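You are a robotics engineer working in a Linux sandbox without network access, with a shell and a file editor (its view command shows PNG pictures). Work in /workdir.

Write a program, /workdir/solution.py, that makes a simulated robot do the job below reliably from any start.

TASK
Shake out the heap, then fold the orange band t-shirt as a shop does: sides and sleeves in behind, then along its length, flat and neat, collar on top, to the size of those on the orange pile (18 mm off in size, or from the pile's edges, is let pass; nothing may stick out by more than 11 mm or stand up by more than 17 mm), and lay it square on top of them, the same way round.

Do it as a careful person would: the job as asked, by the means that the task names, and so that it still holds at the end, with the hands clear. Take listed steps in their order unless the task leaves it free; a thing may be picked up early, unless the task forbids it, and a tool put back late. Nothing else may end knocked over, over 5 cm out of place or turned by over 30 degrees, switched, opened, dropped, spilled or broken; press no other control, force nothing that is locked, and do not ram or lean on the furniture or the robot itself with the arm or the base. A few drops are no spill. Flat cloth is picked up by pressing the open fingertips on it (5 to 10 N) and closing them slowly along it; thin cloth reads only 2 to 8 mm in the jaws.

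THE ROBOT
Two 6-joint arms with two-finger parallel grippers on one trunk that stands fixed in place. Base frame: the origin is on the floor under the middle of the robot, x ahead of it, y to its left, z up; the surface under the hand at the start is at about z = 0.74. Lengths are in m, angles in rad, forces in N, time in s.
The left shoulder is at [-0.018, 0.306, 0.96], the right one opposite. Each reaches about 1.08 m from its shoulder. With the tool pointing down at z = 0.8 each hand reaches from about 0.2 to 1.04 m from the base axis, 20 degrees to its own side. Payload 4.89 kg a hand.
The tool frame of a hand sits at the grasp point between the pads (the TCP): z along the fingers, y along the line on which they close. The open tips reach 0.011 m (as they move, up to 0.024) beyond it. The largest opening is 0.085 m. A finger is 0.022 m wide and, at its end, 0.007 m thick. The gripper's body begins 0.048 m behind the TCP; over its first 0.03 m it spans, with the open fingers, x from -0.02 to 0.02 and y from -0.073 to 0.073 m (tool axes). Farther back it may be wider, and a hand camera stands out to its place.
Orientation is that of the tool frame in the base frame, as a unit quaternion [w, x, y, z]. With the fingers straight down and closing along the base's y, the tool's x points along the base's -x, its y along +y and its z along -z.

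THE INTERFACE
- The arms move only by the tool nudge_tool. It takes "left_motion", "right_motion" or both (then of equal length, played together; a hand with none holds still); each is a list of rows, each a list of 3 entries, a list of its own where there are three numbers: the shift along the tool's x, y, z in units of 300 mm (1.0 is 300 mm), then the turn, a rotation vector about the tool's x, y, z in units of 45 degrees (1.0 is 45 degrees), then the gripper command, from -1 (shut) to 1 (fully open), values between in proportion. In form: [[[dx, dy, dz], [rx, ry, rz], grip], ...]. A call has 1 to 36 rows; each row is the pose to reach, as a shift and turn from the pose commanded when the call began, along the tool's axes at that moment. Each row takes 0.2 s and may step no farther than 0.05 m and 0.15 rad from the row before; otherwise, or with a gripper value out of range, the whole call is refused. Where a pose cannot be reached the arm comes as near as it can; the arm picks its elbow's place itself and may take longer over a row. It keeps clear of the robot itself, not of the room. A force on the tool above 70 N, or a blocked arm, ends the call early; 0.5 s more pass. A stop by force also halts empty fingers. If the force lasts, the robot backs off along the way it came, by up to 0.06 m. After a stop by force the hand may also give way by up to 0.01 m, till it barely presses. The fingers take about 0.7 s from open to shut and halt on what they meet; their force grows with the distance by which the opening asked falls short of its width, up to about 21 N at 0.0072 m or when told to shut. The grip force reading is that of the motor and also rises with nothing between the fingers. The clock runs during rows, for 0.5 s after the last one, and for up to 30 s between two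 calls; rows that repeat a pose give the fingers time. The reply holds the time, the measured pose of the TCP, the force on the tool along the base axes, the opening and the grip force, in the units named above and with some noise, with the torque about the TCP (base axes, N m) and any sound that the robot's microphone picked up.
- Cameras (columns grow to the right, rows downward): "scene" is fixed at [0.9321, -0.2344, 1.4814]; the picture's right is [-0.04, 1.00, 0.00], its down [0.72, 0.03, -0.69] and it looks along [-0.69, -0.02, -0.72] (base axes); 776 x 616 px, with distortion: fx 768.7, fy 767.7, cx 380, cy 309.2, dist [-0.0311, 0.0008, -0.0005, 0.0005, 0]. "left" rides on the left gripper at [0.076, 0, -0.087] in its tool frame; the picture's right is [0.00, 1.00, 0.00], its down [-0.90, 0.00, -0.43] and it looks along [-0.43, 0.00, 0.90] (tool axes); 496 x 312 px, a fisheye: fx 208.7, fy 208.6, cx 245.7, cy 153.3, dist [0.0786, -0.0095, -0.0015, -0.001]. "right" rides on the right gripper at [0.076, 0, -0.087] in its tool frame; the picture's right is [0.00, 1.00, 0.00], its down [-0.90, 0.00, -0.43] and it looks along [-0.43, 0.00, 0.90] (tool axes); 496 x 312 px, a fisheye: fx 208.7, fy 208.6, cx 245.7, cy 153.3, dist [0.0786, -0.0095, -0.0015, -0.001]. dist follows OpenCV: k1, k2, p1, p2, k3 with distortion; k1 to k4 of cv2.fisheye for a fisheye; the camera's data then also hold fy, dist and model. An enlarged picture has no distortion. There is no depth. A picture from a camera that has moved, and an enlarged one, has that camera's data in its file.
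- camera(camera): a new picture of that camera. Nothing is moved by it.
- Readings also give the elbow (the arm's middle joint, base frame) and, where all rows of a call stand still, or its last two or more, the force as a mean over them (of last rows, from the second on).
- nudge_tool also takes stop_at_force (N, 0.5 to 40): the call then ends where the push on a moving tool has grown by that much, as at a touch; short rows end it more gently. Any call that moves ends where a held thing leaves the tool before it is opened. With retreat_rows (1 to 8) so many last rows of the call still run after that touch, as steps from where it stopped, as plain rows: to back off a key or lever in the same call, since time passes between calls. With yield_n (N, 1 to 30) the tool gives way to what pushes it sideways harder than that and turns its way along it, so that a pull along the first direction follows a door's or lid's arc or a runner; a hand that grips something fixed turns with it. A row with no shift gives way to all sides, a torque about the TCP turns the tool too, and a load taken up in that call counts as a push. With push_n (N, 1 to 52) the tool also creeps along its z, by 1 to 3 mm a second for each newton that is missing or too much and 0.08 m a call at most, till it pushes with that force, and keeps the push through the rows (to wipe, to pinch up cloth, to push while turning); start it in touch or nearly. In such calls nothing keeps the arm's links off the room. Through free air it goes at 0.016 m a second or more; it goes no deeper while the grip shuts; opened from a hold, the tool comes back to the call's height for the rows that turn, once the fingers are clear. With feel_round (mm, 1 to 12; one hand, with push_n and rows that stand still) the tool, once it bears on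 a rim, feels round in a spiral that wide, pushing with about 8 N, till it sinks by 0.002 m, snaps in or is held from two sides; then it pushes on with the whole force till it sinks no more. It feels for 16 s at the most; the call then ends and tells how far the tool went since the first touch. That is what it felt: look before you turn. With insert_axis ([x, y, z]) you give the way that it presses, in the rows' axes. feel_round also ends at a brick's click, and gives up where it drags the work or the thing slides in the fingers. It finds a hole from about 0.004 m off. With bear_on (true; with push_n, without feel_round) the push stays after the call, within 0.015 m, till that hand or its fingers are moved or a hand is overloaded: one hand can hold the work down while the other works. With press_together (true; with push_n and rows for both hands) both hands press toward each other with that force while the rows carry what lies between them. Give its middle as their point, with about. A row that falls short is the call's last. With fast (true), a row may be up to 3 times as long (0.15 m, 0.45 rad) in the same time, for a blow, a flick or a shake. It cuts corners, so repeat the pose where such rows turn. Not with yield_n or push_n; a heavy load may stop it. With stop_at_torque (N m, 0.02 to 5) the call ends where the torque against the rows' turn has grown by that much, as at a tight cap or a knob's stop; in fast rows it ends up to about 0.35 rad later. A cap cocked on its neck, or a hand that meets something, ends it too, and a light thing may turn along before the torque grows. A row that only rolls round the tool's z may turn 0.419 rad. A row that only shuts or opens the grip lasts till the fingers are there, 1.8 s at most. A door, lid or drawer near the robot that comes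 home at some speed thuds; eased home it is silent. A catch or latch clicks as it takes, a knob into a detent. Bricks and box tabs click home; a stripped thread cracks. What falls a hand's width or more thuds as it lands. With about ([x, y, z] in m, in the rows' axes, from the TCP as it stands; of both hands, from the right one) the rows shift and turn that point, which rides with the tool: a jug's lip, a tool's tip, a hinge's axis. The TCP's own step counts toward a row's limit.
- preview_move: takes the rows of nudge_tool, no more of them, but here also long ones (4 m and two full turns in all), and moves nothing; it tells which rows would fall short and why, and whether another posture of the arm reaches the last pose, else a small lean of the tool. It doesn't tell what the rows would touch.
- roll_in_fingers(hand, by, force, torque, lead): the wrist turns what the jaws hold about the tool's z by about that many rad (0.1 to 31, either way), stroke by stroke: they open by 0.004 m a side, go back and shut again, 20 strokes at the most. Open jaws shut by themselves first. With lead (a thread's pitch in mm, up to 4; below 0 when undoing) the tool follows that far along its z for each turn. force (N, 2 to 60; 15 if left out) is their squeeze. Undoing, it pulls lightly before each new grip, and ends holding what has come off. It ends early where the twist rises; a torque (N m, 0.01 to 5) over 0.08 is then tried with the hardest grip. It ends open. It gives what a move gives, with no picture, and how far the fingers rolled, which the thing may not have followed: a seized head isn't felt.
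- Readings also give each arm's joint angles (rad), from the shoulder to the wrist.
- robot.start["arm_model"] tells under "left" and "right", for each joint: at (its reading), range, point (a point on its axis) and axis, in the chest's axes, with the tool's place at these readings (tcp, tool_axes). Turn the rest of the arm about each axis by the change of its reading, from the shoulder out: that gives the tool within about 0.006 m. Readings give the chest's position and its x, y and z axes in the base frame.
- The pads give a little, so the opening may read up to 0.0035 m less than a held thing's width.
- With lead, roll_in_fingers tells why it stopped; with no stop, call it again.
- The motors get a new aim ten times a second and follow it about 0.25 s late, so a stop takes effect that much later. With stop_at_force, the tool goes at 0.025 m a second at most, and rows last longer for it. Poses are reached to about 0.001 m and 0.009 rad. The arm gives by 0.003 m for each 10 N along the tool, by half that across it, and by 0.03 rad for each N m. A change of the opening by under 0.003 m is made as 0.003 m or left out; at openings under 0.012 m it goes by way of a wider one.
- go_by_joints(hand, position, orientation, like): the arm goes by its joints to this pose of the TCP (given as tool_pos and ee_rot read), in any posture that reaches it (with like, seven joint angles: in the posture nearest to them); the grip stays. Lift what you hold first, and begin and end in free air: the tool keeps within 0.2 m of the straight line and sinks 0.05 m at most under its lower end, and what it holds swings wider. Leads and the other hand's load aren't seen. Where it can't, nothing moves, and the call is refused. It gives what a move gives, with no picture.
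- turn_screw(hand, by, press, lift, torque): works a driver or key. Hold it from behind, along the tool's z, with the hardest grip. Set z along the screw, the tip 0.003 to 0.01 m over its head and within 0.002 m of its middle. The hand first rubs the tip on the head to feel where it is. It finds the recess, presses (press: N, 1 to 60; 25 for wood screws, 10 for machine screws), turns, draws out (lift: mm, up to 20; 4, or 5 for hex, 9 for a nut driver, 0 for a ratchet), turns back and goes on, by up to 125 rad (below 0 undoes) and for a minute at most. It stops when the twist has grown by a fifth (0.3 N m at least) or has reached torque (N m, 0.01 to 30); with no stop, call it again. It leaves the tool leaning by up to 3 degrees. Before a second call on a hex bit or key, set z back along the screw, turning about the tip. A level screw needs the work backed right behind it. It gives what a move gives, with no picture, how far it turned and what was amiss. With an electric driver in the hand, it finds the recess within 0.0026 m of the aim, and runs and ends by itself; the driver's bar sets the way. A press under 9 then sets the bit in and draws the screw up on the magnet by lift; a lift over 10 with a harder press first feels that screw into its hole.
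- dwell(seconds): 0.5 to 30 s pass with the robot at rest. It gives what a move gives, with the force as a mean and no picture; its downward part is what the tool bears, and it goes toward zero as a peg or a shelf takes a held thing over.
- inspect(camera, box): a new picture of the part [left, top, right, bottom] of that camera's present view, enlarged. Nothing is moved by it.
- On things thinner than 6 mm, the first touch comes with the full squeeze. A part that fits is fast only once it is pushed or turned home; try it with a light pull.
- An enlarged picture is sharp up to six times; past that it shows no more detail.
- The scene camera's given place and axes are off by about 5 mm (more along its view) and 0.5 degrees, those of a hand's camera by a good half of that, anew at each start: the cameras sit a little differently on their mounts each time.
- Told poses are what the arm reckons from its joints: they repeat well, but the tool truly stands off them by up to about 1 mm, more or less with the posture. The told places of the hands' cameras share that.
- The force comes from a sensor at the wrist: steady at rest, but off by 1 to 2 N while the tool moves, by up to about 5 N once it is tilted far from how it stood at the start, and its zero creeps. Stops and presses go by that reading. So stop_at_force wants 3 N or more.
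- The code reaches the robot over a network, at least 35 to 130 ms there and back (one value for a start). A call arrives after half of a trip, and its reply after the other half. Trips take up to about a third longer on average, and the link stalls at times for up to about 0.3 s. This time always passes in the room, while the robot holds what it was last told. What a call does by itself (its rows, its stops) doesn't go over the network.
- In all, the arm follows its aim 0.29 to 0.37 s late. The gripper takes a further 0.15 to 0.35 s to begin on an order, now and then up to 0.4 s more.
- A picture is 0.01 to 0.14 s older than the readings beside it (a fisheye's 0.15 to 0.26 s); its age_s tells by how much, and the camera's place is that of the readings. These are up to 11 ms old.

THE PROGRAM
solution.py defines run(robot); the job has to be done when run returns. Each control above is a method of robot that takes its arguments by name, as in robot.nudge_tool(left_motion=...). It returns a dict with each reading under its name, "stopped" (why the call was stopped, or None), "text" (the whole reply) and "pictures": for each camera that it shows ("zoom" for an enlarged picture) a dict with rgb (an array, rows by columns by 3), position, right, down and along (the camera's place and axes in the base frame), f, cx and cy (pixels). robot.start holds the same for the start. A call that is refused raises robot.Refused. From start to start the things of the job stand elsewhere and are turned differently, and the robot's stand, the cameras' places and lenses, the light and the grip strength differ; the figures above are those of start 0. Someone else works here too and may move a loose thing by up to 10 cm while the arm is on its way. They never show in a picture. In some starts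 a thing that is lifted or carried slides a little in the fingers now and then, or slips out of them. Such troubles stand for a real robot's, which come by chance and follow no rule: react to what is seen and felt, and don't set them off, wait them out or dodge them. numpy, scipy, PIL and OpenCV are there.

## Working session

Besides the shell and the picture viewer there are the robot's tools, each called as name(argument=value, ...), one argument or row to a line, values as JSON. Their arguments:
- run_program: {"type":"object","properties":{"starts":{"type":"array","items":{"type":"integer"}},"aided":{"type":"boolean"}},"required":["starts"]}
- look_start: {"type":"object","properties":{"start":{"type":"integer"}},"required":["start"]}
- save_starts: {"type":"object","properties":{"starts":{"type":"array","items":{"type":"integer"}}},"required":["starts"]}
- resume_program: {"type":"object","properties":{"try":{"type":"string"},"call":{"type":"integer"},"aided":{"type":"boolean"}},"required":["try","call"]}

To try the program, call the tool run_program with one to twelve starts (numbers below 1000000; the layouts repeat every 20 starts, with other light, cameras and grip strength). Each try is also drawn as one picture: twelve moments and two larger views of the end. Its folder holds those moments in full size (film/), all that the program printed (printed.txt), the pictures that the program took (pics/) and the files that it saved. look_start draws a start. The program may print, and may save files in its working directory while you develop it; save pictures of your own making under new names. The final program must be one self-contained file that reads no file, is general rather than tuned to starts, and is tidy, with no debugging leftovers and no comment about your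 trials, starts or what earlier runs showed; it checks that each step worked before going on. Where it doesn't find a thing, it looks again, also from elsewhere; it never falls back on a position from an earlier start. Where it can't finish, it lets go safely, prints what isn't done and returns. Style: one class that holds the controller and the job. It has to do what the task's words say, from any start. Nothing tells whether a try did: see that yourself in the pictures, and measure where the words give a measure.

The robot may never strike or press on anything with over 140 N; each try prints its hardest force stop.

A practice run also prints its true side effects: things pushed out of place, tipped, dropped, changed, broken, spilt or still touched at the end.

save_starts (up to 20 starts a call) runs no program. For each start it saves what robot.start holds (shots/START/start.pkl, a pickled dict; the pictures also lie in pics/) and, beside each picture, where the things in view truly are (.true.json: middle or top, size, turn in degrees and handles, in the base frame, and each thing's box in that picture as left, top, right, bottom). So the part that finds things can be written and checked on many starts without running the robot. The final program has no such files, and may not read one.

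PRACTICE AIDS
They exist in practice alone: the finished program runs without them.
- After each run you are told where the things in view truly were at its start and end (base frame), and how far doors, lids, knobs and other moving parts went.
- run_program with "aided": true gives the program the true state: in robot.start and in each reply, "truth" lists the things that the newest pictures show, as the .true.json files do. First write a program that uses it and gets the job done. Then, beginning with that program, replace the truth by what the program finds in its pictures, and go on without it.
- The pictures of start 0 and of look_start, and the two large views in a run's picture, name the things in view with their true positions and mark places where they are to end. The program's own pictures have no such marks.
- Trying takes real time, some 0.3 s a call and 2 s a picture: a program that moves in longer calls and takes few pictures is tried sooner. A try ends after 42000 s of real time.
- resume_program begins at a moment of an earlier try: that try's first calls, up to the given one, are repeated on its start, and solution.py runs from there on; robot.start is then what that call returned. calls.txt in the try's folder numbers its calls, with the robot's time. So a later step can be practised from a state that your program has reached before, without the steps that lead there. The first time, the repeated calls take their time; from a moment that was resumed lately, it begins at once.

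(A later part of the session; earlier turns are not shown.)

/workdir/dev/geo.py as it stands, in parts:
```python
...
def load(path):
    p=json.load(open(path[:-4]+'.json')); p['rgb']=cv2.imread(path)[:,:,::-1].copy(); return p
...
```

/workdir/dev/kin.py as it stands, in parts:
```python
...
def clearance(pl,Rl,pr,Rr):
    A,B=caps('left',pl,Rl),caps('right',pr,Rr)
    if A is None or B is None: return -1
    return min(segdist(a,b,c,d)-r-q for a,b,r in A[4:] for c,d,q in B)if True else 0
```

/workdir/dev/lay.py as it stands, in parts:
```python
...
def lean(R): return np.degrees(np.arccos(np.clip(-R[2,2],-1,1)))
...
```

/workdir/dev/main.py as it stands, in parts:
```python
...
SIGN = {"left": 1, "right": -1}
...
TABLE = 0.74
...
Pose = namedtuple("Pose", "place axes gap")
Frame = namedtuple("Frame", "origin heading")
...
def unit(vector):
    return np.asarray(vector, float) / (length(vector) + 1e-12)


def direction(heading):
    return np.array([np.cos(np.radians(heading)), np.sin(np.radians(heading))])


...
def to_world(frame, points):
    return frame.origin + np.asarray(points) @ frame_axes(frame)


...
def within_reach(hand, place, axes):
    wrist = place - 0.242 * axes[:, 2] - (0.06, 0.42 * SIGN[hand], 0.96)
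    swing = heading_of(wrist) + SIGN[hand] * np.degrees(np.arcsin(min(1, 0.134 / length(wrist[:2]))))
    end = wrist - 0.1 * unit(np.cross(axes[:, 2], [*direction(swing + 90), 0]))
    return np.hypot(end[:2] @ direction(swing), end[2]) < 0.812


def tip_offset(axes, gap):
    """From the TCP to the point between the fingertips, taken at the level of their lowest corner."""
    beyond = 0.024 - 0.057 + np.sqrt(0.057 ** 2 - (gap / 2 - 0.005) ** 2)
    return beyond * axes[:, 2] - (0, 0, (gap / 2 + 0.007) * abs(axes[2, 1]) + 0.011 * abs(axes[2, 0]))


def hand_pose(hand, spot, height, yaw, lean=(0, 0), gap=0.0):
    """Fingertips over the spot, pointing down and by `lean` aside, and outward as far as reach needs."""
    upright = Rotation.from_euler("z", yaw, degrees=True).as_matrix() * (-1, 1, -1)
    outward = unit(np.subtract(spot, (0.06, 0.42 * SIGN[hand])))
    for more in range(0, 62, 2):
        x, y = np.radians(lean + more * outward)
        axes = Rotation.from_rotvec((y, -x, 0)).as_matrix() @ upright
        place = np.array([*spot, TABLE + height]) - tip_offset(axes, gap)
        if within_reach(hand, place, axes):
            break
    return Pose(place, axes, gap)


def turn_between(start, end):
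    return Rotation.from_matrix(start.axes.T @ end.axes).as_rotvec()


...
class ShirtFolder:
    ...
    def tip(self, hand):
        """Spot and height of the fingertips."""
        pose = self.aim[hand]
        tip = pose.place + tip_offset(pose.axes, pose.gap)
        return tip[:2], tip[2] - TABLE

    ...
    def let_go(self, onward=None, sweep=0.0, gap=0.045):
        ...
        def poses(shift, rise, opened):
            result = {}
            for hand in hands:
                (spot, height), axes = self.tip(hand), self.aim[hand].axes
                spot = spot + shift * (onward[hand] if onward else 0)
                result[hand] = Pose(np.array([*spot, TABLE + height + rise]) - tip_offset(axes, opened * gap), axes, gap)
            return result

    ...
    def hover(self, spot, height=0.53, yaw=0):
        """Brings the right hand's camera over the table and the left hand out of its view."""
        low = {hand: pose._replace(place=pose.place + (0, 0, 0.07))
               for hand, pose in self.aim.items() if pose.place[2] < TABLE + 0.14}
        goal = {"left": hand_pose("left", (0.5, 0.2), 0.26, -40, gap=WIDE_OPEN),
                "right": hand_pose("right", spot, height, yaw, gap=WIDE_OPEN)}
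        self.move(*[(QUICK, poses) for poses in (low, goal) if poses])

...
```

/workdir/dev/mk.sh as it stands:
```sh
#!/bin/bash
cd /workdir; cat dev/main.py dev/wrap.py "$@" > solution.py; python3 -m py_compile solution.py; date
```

```bash
cd /workdir; python3 - <<'E'
s=open('dev/main.py').read()
a=s.index("def hand_pose"); b=s.index("def turn_between")
s=s[:a]+'''def leaned(lean):
    return Rotation.from_rotvec(np.radians((lean[1], -lean[0], 0))).as_matrix()


def pose_at(hand, spot, height, axes, gap):
    """Fingertips over the spot, the tool leaned outward from these axes as far as reach needs."""
    outward = unit(np.subtract(spot, (0.06, 0.42 * SIGN[hand])))
    for more in range(0, 62, 2):
        turned = leaned(more * outward) @ axes
        place = np.array([*spot, TABLE + height]) - tip_offset(turned, gap)
        if within_reach(hand, place, turned) or turned[2, 2] > -0.5:
            break
    return Pose(place, turned, gap)


def hand_pose(hand, spot, height, yaw, lean=(0, 0), gap=0.0):
    """Fingers down but for `lean`, the level direction and angle that they point aside by."""
    upright = Rotation.from_euler("z", yaw, degrees=True).as_matrix() * (-1, 1, -1)
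    return pose_at(hand, spot, height, leaned(lean) @ upright, gap)


'''+s[b:]
s=s.replace('''                result[hand] = Pose(np.array([*spot, TABLE + height + rise]) - tip_offset(axes, opened * gap), axes, gap)
''','''                result[hand] = pose_at(hand, spot, height + rise, axes, opened * gap)._replace(gap=gap)
''')
s=s.replace('''        low = {hand: pose._replace(place=pose.place + (0, 0, 0.07))
               for hand, pose in self.aim.items() if pose.place[2] < TABLE + 0.14}
''','''        low = {hand: pose_at(hand, self.tip(hand)[0], self.tip(hand)[1] + 0.07, pose.axes, pose.gap)
               for hand, pose in self.aim.items() if self.tip(hand)[1] < 0.12}
''')
open('dev/main.py','w').write(s)
E
cat > /tmp/t2.py <<'E'
import sys,glob,json; sys.path.insert(0,'/workdir/dev')
from main import *; from kin import clearance, ik
for i in (0,1,2,3,9,11,12,13,6):
    for f in glob.glob(f'/workdir/shots/{i}/pics/*true.json'):
        for t in json.load(open(f))['things']:
            if 'folded' in t['name'] and t['centre'][2]>0.76: F=Frame(np.array(t['centre'][:2]),t['yaw']+90)
    a=direction(F.heading); b=direction(F.heading+90); s=f'{i:2d} '
    for ll,lr in ((10,0),(0,0),(-10,0),(-20,0),(-30,0),(-10,20),(-20,20),(-20,-20)):
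        c=[]
        for v,z in((-0.085,0.05),(-0.125,0.05),(-0.125,0.14)):
            L=hand_pose('left',to_world(F,(0.087,v)),z,F.heading-90,ll*a-14*b); R=hand_pose('right',to_world(F,(-0.087,v)),z,F.heading-90,lr*a+14*b)
            c.append(clearance(L.place,L.axes,R.place,R.axes))
        s+=f'| {ll},{lr}: {np.degrees(np.arccos(-L.axes[2,2])):.0f} '+'/'.join('%d'%(1000*x) for x in c)
    print(s)
E
python3 /tmp/t2.py
```

```text
 0 | 10,0: 42 -46/-82/-93| 0,0: 42 -16/-54/-53| -10,0: 43 26/-12/-13| -20,0: 50 82/35/25| -30,0: 60 -1000/-1000/60| -10,20: 43 25/-9/-5| -20,20: 50 75/37/32| -20,-20: 50 90/39/26
 1 | 10,0: 36 -44/-80/-82| 0,0: 34 -5/-41/-41| -10,0: 36 33/-2/0| -20,0: 43 73/37/39| -30,0: 50 116/78/76| -10,20: 36 28/-3/3| -20,20: 43 70/37/42| -20,-20: 43 81/45/39
 2 | 10,0: 21 -30/-65/-64| 0,0: 20 8/-25/-25| -10,0: 25 47/13/13| -20,0: 32 85/51/51| -30,0: 40 118/85/78| -10,20: 25 48/19/14| -20,20: 32 84/56/46| -20,-20: 32 87/53/51
 3 | 10,0: 39 -55/-80/-95| 0,0: 36 -20/-56/-61| -10,0: 38 17/-18/-20| -20,0: 43 56/20/20| -30,0: 50 98/63/59| -10,20: 38 9/-24/-18| -20,20: 43 50/17/21| -20,-20: 43 68/31/22
 9 | 10,0: 31 -37/-66/-65| 0,0: 31 1/-29/-27| -10,0: 35 38/7/11| -20,0: 41 76/43/48| -30,0: 49 118/81/81| -10,20: 35 40/14/16| -20,20: 41 78/50/53| -20,-20: 41 81/46/47
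11 | 10,0: 35 -32/-67/-66| 0,0: 34 5/-28/-26| -10,0: 37 44/9/13| -20,0: 43 83/48/51| -30,0: 52 134/90/88| -10,20: 37 42/11/17| -20,20: 43 82/51/55| -20,-20: 43 91/54/51
12 | 10,0: 19 3/-26/-28| 0,0: 19 38/8/7| -10,0: 25 72/43/42| -20,0: 31 103/76/68| -30,0: 39 126/95/76| -10,20: 25 75/52/37| -20,20: 31 106/70/50| -20,-20: 31 106/76/76
13 | 10,0: 38 -25/-56/-71| 0,0: 36 8/-25/-36| -10,0: 38 46/10/4| -20,0: 42 84/48/44| -30,0: 50 123/89/83| -10,20: 38 36/0/3| -20,20: 42 75/40/43| -20,-20: 42 93/61/47
 6 | 10,0: 17 61/32/35| 0,0: 19 92/64/66| -10,0: 25 107/95/96| -20,0: 31 116/108/112| -30,0: 37 125/118/120| -10,20: 25 110/98/88| -20,20: 31 121/115/98| -20,-20: 31 117/107/113
```

```bash
cd /workdir && ls dev runs | head -100
```

```text
dev:
__pycache__
all_left.png
all_right.png
all_scene.png
base.py
data.py
e1.py
e2.py
e3.py
e4.py
geo.py
kin.py
lay.py
main.py
mk.sh
mock.py
mock0.py
o.png
o1.png
sheet.py
t1.py
t2.py
t3.py
t4.py
t5.py
t6.py
tile.py
tv.py
v1.py
wrap.py

runs:
002_start0
003_start21
003_start22
003_start23
003_start24
003_start25
003_start26
003_start27
003_start28
004_start100
004_start101
004_start102
004_start103
004_start104
004_start105
004_start106
004_start107
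004_start108
004_start109
004_start110
004_start111
005_start200
005_start201
005_start202
005_start203
005_start204
005_start205
005_start206
005_start207
005_start208
005_start209
005_start210
005_start211
006_start209
007_start209
```

```bash
cd /workdir && wc -l dev/main.py && sed -n 1,420p dev/main.py
```

```text
779 dev/main.py
"""Shakes out a heaped t-shirt, folds it as a shop does and lays it on the pile of folded ones.

Lengths are in m and angles in degrees. Heights count from the table top. On the shirt, v runs from
the middle of the hem to the collar and u across, to the left of v.
"""
import time
from collections import namedtuple

import cv2
import numpy as np
from scipy.spatial import cKDTree
from scipy.spatial.transform import Rotation

# The robot
SIGN = {"left": 1, "right": -1}
EASY_YAW = {"left": -55.0, "right": 15.0}
WIDE_OPEN = 0.085
CAMERA_PLACE = np.array([0.076, 0.0, -0.087])
CAMERA_AXES = np.array([[0.0, 1.0, 0.0], [-0.903, 0.0, -0.43], [-0.43, 0.0, 0.903]])
QUICK, BRISK, STEADY, GENTLE = 0.12, 0.09, 0.06, 0.03  # travel in one row
TIME_ALLOWED = 30000

# The table, and the map that pictures are redrawn to
TABLE = 0.74
PILE_TOP = 0.041
MAP_CORNER = np.array([0.2, -1.0])
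MAP_CELL = 0.002
MAP_SIZE = (600, 500)
VIEWPOINTS = ((0.66, -0.26), (0.52, -0.15), (0.8, -0.5), (0.5, -0.5))

# The shirt
HEM_CORNER = np.array([0.172, 0.0])
SLEEVE_TIP = np.array([0.271, 0.343])
HALF_SHIRT = np.array([HEM_CORNER, (0.175, 0.275), (0.212, 0.256), SLEEVE_TIP,
                       (0.15, 0.425), (0.056, 0.47), (0.03, 0.455)])
SHIRT = np.vstack([HALF_SHIRT, HALF_SHIRT[::-1] * (-1, 1)])
LOWER_BODY = np.array([(0.174, 0.23), HEM_CORNER, HEM_CORNER * (-1, 1), (-0.174, 0.23)])

Pose = namedtuple("Pose", "place axes gap")
Frame = namedtuple("Frame", "origin heading")
Patch = namedtuple("Patch", "points rim printed")
Grab = namedtuple("Grab", "edge outward yaw lean", defaults=((0.0, 0.0),))


class Setback(Exception):
    """A step went wrong in such a way that the shirt has to be shaken out anew."""


class Missed(Setback):
    """A pinch came up empty; the shirt still lies as it did."""


# ---------------------------------------------------------------- geometry

def length(vector):
    return np.linalg.norm(vector, axis=-1)


def unit(vector):
    return np.asarray(vector, float) / (length(vector) + 1e-12)


def direction(heading):
    return np.array([np.cos(np.radians(heading)), np.sin(np.radians(heading))])


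def heading_of(vector):
    return np.degrees(np.arctan2(vector[1], vector[0]))


def nearest_angle(angle, to, period=360):
    return (angle - to + period / 2) % period - period / 2 + to


def frame_axes(frame):
    return np.array([direction(frame.heading + 90), direction(frame.heading)])


def to_world(frame, points):
    return frame.origin + np.asarray(points) @ frame_axes(frame)


def to_local(frame, points):
    return (points - frame.origin) @ frame_axes(frame).T


def along_line(corners, step=0.008):
    return np.vstack([np.linspace(a, b, max(1, int(length(b - a) / step)), endpoint=False)
                      for a, b in zip(corners, corners[1:])])


def outline(width=np.inf, sides=(1, -1)):
    """Points round the flat shirt, with the given sides folded in to this width."""
    points = along_line(np.vstack([SHIRT, SHIRT[:1]]))
    points[:, 0] = np.clip(points[:, 0], -width / 2 if -1 in sides else -1, width / 2 if 1 in sides else 1)
    return points


def fit(model, rim, frame, scales=(0.02, 0.012, 0.008, 0.005, 0.005), rounds=4):
    """Slides and turns the model's points onto the rim. Gives their frame and how far each is off."""
    tree = cKDTree(rim)
    for scale in np.repeat(scales, rounds):
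        points = to_world(frame, model)
        off, nearest = tree.query(points)
        weights = 1 / (1 + (off / scale) ** 2)
        middle = np.average(points, 0, weights)
        arm, pull = points - middle, rim[nearest] - points
        turn = weights @ (arm[:, 0] * pull[:, 1] - arm[:, 1] * pull[:, 0]) / (weights @ length(arm) ** 2)
        swing = turn * np.array([-1, 1]) * (frame.origin - middle)[::-1]
        frame = Frame(frame.origin + swing + np.average(pull, 0, weights), frame.heading + np.degrees(turn))
    return frame, tree.query(to_world(frame, model))[0]


def fit_box(rim, heading):
    """The frame in the middle of a folded shirt, turned to its straight sides, and its width and length."""
    frame = Frame(rim.mean(0), heading)
    for _ in range(4):
        local = to_local(frame, rim)
        low, high = np.percentile(local, (4, 96), axis=0)
        local -= (low + high) / 2
        sides = local[np.abs(local[:, 1]) < 0.36 * (high - low)[1]]
        slope = np.mean([np.polyfit(*sides[sides[:, 0] * side > 0].T[::-1], 1)[0] for side in (1, -1)])
        frame = Frame(to_world(frame, (low + high) / 2), frame.heading + np.degrees(np.arctan(slope)))
    return frame, high - low


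# ---------------------------------------------------------------- hand poses

def within_reach(hand, place, axes):
    wrist = place - 0.242 * axes[:, 2] - (0.06, 0.42 * SIGN[hand], 0.96)
    swing = heading_of(wrist) + SIGN[hand] * np.degrees(np.arcsin(min(1, 0.134 / length(wrist[:2]))))
    end = wrist - 0.1 * unit(np.cross(axes[:, 2], [*direction(swing + 90), 0]))
    return np.hypot(end[:2] @ direction(swing), end[2]) < 0.812


def tip_offset(axes, gap):
    """From the TCP to the point between the fingertips, taken at the level of their lowest corner."""
    beyond = 0.024 - 0.057 + np.sqrt(0.057 ** 2 - (gap / 2 - 0.005) ** 2)
    return beyond * axes[:, 2] - (0, 0, (gap / 2 + 0.007) * abs(axes[2, 1]) + 0.011 * abs(axes[2, 0]))


def leaned(lean):
    return Rotation.from_rotvec(np.radians((lean[1], -lean[0], 0))).as_matrix()


def pose_at(hand, spot, height, axes, gap):
    """Fingertips over the spot, the tool leaned outward from these axes as far as reach needs."""
    outward = unit(np.subtract(spot, (0.06, 0.42 * SIGN[hand])))
    for more in range(0, 62, 2):
        turned = leaned(more * outward) @ axes
        place = np.array([*spot, TABLE + height]) - tip_offset(turned, gap)
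        if within_reach(hand, place, turned) or turned[2, 2] > -0.5:
            break
    return Pose(place, turned, gap)


def hand_pose(hand, spot, height, yaw, lean=(0, 0), gap=0.0):
    """Fingers down but for `lean`, the level direction and angle that they point aside by."""
    upright = Rotation.from_euler("z", yaw, degrees=True).as_matrix() * (-1, 1, -1)
    return pose_at(hand, spot, height, leaned(lean) @ upright, gap)


def turn_between(start, end):
    return Rotation.from_matrix(start.axes.T @ end.axes).as_rotvec()


def blend(start, end, part):
    turn = Rotation.from_rotvec(part * turn_between(start, end)).as_matrix()
    return Pose(start.place + part * (end.place - start.place), start.axes @ turn,
                start.gap + part * (end.gap - start.gap))


def row(start, pose):
    return [((pose.place - start.place) @ start.axes / 0.3).tolist(),
            (turn_between(start, pose) / (np.pi / 4)).tolist(),
            float(np.clip(2 * pose.gap / WIDE_OPEN - 1, -1, 1))]


def yaw_for(outward, near):
    """The yaw at which the jaws close along `outward`."""
    return nearest_angle(heading_of(outward) - 90, near, 180)


# ---------------------------------------------------------------- pictures

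def top_view(picture, height):
    """The picture redrawn as a map of the level plane at this height."""
    lens = np.array([[picture["f"], 0, picture["cx"]], [0, picture["f"], picture["cy"]], [0, 0, 1]])
    axes = np.array([picture["right"], picture["down"], picture["along"]])
    corner = np.array([*MAP_CORNER, TABLE + height]) - picture["position"]
    plane = np.column_stack([(0, MAP_CELL, 0), (MAP_CELL, 0, 0), corner])
    return cv2.warpPerspective(picture["rgb"], lens @ axes @ plane, MAP_SIZE,
                               flags=cv2.INTER_LINEAR | cv2.WARP_INVERSE_MAP)


def disk(radius):
    return cv2.getStructuringElement(cv2.MORPH_ELLIPSE, (2 * round(radius / MAP_CELL) + 1,) * 2)


def filled(points):
    """Map mask of the convex hull of these places."""
    cells = np.round((points - MAP_CORNER) / MAP_CELL).astype(np.int32)[:, ::-1].copy()
    return cv2.fillConvexPoly(np.zeros(MAP_SIZE[::-1], np.uint8), cv2.convexHull(cells), 1)


def places(mask):
    return MAP_CORNER + MAP_CELL * np.argwhere(mask)


def area(patch):
    return len(patch.points) * MAP_CELL ** 2


def enclosing(patch):
    """Middle and radius of the smallest circle round a patch."""
    return cv2.minEnclosingCircle(patch.rim.astype(np.float32))


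def cloth_patches(image, hidden=None):
    """The orange patches on the table, the largest first. Colours are judged against the wood's."""
    red, green, blue = cv2.split(cv2.GaussianBlur(image.astype(np.float32), (0, 0), 0.7) + 1)
    green, blue = np.log(green / red), np.log(blue / red)
    wood = (red > 70) & (green > -0.48) & (green < -0.1) & (blue < -0.25)
    if wood.sum() < 500:
        return []
    green, blue = green - np.median(green[wood]), blue - np.median(blue[wood])
    wood = (red > 0.3 * np.median(red[wood])) & (np.abs(green) < 0.12) & (np.abs(blue) < 0.25)
    orange = (red > 25) & (green < -0.21) & (green > -0.8) & (blue < -0.12)
    bright = (orange & (red > 0.4 * np.median(red[wood]))) | wood
    _, labels, stats, _ = cv2.connectedComponentsWithStats(
        cv2.morphologyEx(bright.astype(np.uint8), cv2.MORPH_OPEN, disk(0.006)))
    table = filled(places((labels == 1 + np.argmax(stats[1:, cv2.CC_STAT_AREA])) & wood)) > 0
    orange &= table
    if hidden is not None:
        orange &= hidden == 0
    pale = (blue > 0.05) & (green > -0.1)
    white = pale & (blue > 0.15) & (red > 0.92 * np.median(red[wood]))
    near = cv2.dilate(cv2.morphologyEx(orange.astype(np.uint8), cv2.MORPH_OPEN, disk(0.008)), disk(0.014))
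    mask = cv2.morphologyEx((orange | white) * near, cv2.MORPH_CLOSE, disk(0.008))
    patches = []
    for contour in cv2.findContours(cv2.morphologyEx(mask, cv2.MORPH_OPEN, disk(0.004)),
                                    cv2.RETR_EXTERNAL, cv2.CHAIN_APPROX_NONE)[0]:
        if cv2.contourArea(contour) * MAP_CELL ** 2 > 0.01:
            inside = cv2.drawContours(np.zeros_like(mask), [contour], 0, 1, cv2.FILLED) > 0
            patches.append(Patch(places(inside), MAP_CORNER + MAP_CELL * contour[:, 0, ::-1], places(inside & pale)))
    return sorted(patches, key=area, reverse=True)


def corners_of(patch, radius=0.04):
    """The tips of a patch as (place, outward direction), the sharpest first."""
    hull = cv2.convexHull(patch.rim.astype(np.float32))
    rim = np.array([place for place in patch.rim if cv2.pointPolygonTest(hull, tuple(place), True) < 0.004])
    tree = cKDTree(patch.points[::3])
    around = tree.query_ball_point(rim, radius)
    share = np.array([len(near) for near in around]) * 3 * MAP_CELL ** 2 / (np.pi * radius ** 2)
    tips = []
    for i in np.argsort(share):
        if (share[i] < 0.4 or not tips) and all(length(rim[i] - place) > 0.05 for place, _ in tips):
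            tips.append((rim[i], unit(rim[i] - tree.data[around[i]].mean(0))))
    return tips


def find_hem(patch):
    """The shirt's frame if its hem and lower sides lie open, else None. Wrinkles may narrow it a little."""
    best, frame = 0.68, None
    for heading in range(0, 360, 15):
        axes = frame_axes(Frame(0, heading))
        u, v = axes @ patch.points[::10].T
        hem = np.percentile(v, 1)
        start = Frame((np.median(u[v < hem + 0.2]), hem) @ axes, heading)
        for narrowed in (1, 0.93):
            model = along_line(LOWER_BODY * (narrowed, 1), 0.012)
            found, off = fit(model, patch.rim, start, rounds=2)
            sides = [np.mean(off[(model[:, 0] * side > 0) & (model[:, 1] > 0)] < 0.01) for side in (1, -1)]
            share = np.mean(off < 0.01) * narrowed
            if share > best and min(sides) > 0.35 and to_local(found, patch.rim)[:, 1].min() > -0.025:
                best, frame = share, fit(model, patch.rim, found)[0]
    return frame


def edge_at(patch, frame, outward, across):
    """Where the patch ends toward `outward` ((u, v), along an axis) at this place on the other axis."""
    local = to_local(frame, patch.rim)
    off = np.abs(local @ np.abs(outward[::-1]) - across)
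    strip = local[off < off.min() + 0.008]
    return to_world(frame, np.max(strip @ outward) * np.array(outward) + across * np.abs(outward[::-1]))


def sleeve_tip(patch, frame, side):
    local = to_local(frame, patch.rim) * (side, 1)
    reach = np.where(local[:, 1] > 0.22, local[:, 0] + 0.2 * local[:, 1], -1)
    return patch.rim[reach > reach.max() - 0.002].mean(0)


def side_flaws(patch, frame, side):
    """How far the hem corner and the sleeve of this side are from lying spread out."""
    local = to_local(frame, patch.rim) * (side, 1)
    model = outline()
    sleeve = model[(model[:, 0] > 0.05) & (model[:, 1] > 0.24)]
    tree = cKDTree(local)
    beyond = cKDTree(model).query(local[(local[:, 0] > 0) & (local[:, 1] > 0.3)])[0]
    return tree.query(HEM_CORNER)[0], max(tree.query(sleeve)[0].max(), beyond.max(initial=0))


def face_up(patch, frame):
    u, v = to_local(frame, patch.printed).T
    return np.sum((np.abs(u) < 0.1) & (v > 0.2) & (v < 0.29)) * MAP_CELL ** 2 > 0.0002


class ShirtFolder:
    """Drives the two arms and does the job."""

    BITE = 0.028
    SHUT = 0.0
    FOLD_LEAN = 20
    SWEEP = 0.03
    SLEEVE_FLAW = 0.032
    EDGE_BITE = 0.04
    EDGE_STEP = 0.006
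    LAY_LEAN = 20
    RUN_IN = 0.3

    def __init__(self, robot):
        self.robot = robot
        self.reading = robot.start
        self.aim = {hand: self.measured(hand, WIDE_OPEN) for hand in SIGN}
        self.deadline = time.time() + TIME_ALLOWED
        self.camera_shift = np.zeros(3)
        self.twist = {}           # each hand's yaw, counted from the line between the two
        self.last_held = []       # where the hands last let go
        self.pile = self.pile_rim = self.pile_size = None
        self.shirt = self.frame = None

    # ------------------------------------------------------------ moving

    def measured(self, hand, gap):
        w, x, y, z = self.reading[hand + "_ee_rot"]
        return Pose(np.array(self.reading[hand + "_tool_pos"], float),
                    Rotation.from_quat([x, y, z, w]).as_matrix(), gap)

    def tip(self, hand):
        """Spot and height of the fingertips."""
        pose = self.aim[hand]
        tip = pose.place + tip_offset(pose.axes, pose.gap)
        return tip[:2], tip[2] - TABLE

    def holds(self, hand):
        return self.aim[hand].gap < 0.01 and self.reading[hand + "_grip_width"] > self.SHUT + 0.0006

    def move(self, *stages, stop_at_force=None):
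        """Goes through stages of (pace, {hand: pose}). A stop that wasn't asked for is a setback."""
        at = {hand: self.aim[hand] for _, poses in stages for hand in poses}
        path = []
        for pace, poses in stages:
            goal = {**at, **poses}
            count = int(np.ceil(max(max(length(goal[hand].place - at[hand].place) / pace,
                                        length(turn_between(at[hand], goal[hand])) / min(0.36, 0.08 + 4 * pace),
                                        1) for hand in at)))
            path += [{hand: blend(at[hand], goal[hand], (i + 1) / count) for hand in at} for i in range(count)]
            at = goal
        options = {"stop_at_force": stop_at_force} if stop_at_force else {"fast": True}
        for first in range(0, len(path), 36):
            part = path[first:first + 36]
            motions = {hand + "_motion": [row(self.aim[hand], poses[hand]) for poses in part] for hand in at}
            self.reading = self.robot.nudge_tool(**motions, **options)
            arrived = [self.note_arrival(hand, pose) for hand, pose in part[-1].items()]
            if not all(arrived):
                if stop_at_force:
                    return
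                raise Setback(self.reading["stopped"] or "a hand could not go all the way")

    def note_arrival(self, hand, goal):
        """Keeps track of the pose that the robot was last told; tells whether the hand got to its goal."""
        actual = self.measured(hand, goal.gap)
        loaded = length(self.reading[hand + "_wrist_force"]) > 3
        if (self.reading["stopped"] or length(actual.place - goal.place) > 0.015
                or length(turn_between(goal, actual)) > 0.1):
            width = self.reading[hand + "_grip_width"]
            self.aim[hand] = actual._replace(gap=width if width > 0.018 else self.SHUT)
            return False
        self.aim[hand] = goal if loaded else blend(goal, actual, 0.4)
        return True

    def can_pinch(self, grabs):
        poses = {hand: hand_pose(hand, grab.edge, 0.01, grab.yaw, grab.lean, 0.045) for hand, grab in grabs.items()}
        if any(pose.axes[2, 2] > -0.93 for pose in poses.values()):
            return False
        motions = {hand + "_motion": [row(self.aim[hand], pose)] for hand, pose in poses.items()}
        return "would fall short" not in self.robot.preview_move(**motions)["text"]

    def pair(self, middle, height, heading, span, inward=0, lean=(0, 0)):
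        """Both hands, shut, on a level line that runs from the right one to the left one."""
        line = direction(heading)
        return {hand: hand_pose(hand, middle + sign * span / 2 * line, height, heading + self.twist[hand],
                                lean - sign * inward * line, self.SHUT) for hand, sign in SIGN.items()}

    def pinch(self, grabs, bite, step=0.0):
        """Pinches edges: one finger presses on the cloth, the other sweeps the edge up against it.

        `step` is how much higher the pressing finger stays, for thick folds. Gives the places held.
        """
        gap = bite + 0.016

        def pose(hand, height, shut=0.0):
            edge, outward, yaw, lean = grabs[hand]
            now = gap * (1 - shut)
            inward = max(5, np.degrees(np.arctan(step / (now + 0.014))))
            spot = edge + (gap / 2 - bite - shut * (gap / 2 - 0.004)) * outward
            return hand_pose(hand, spot, height, yaw, lean - inward * outward, now)

        self.move(*[(pace, {hand: pose(hand, height) for hand in grabs})
                    for pace, height in ((QUICK, 0.08), (STEADY, 0.025), (0.02, 0.002))])
        level = {}
        for hand in grabs:
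            force = self.reading[hand + "_wrist_force"][2]
            level[hand] = 0.002 + np.clip((force - 7) / 3300, -0.003, 0.01) - 0.001 * (force < 2)
        # The jaws answer later than the arm, so their order runs one row ahead.
        self.move(*[(STEADY, {hand: pose(hand, level[hand] + 0.00022 * i, min(i / 4, 1))._replace(
            gap=max(self.SHUT, gap * (3 - i) / 4)) for hand in grabs}) for i in range(7)])
        if not all(self.holds(hand) for hand in grabs):
```

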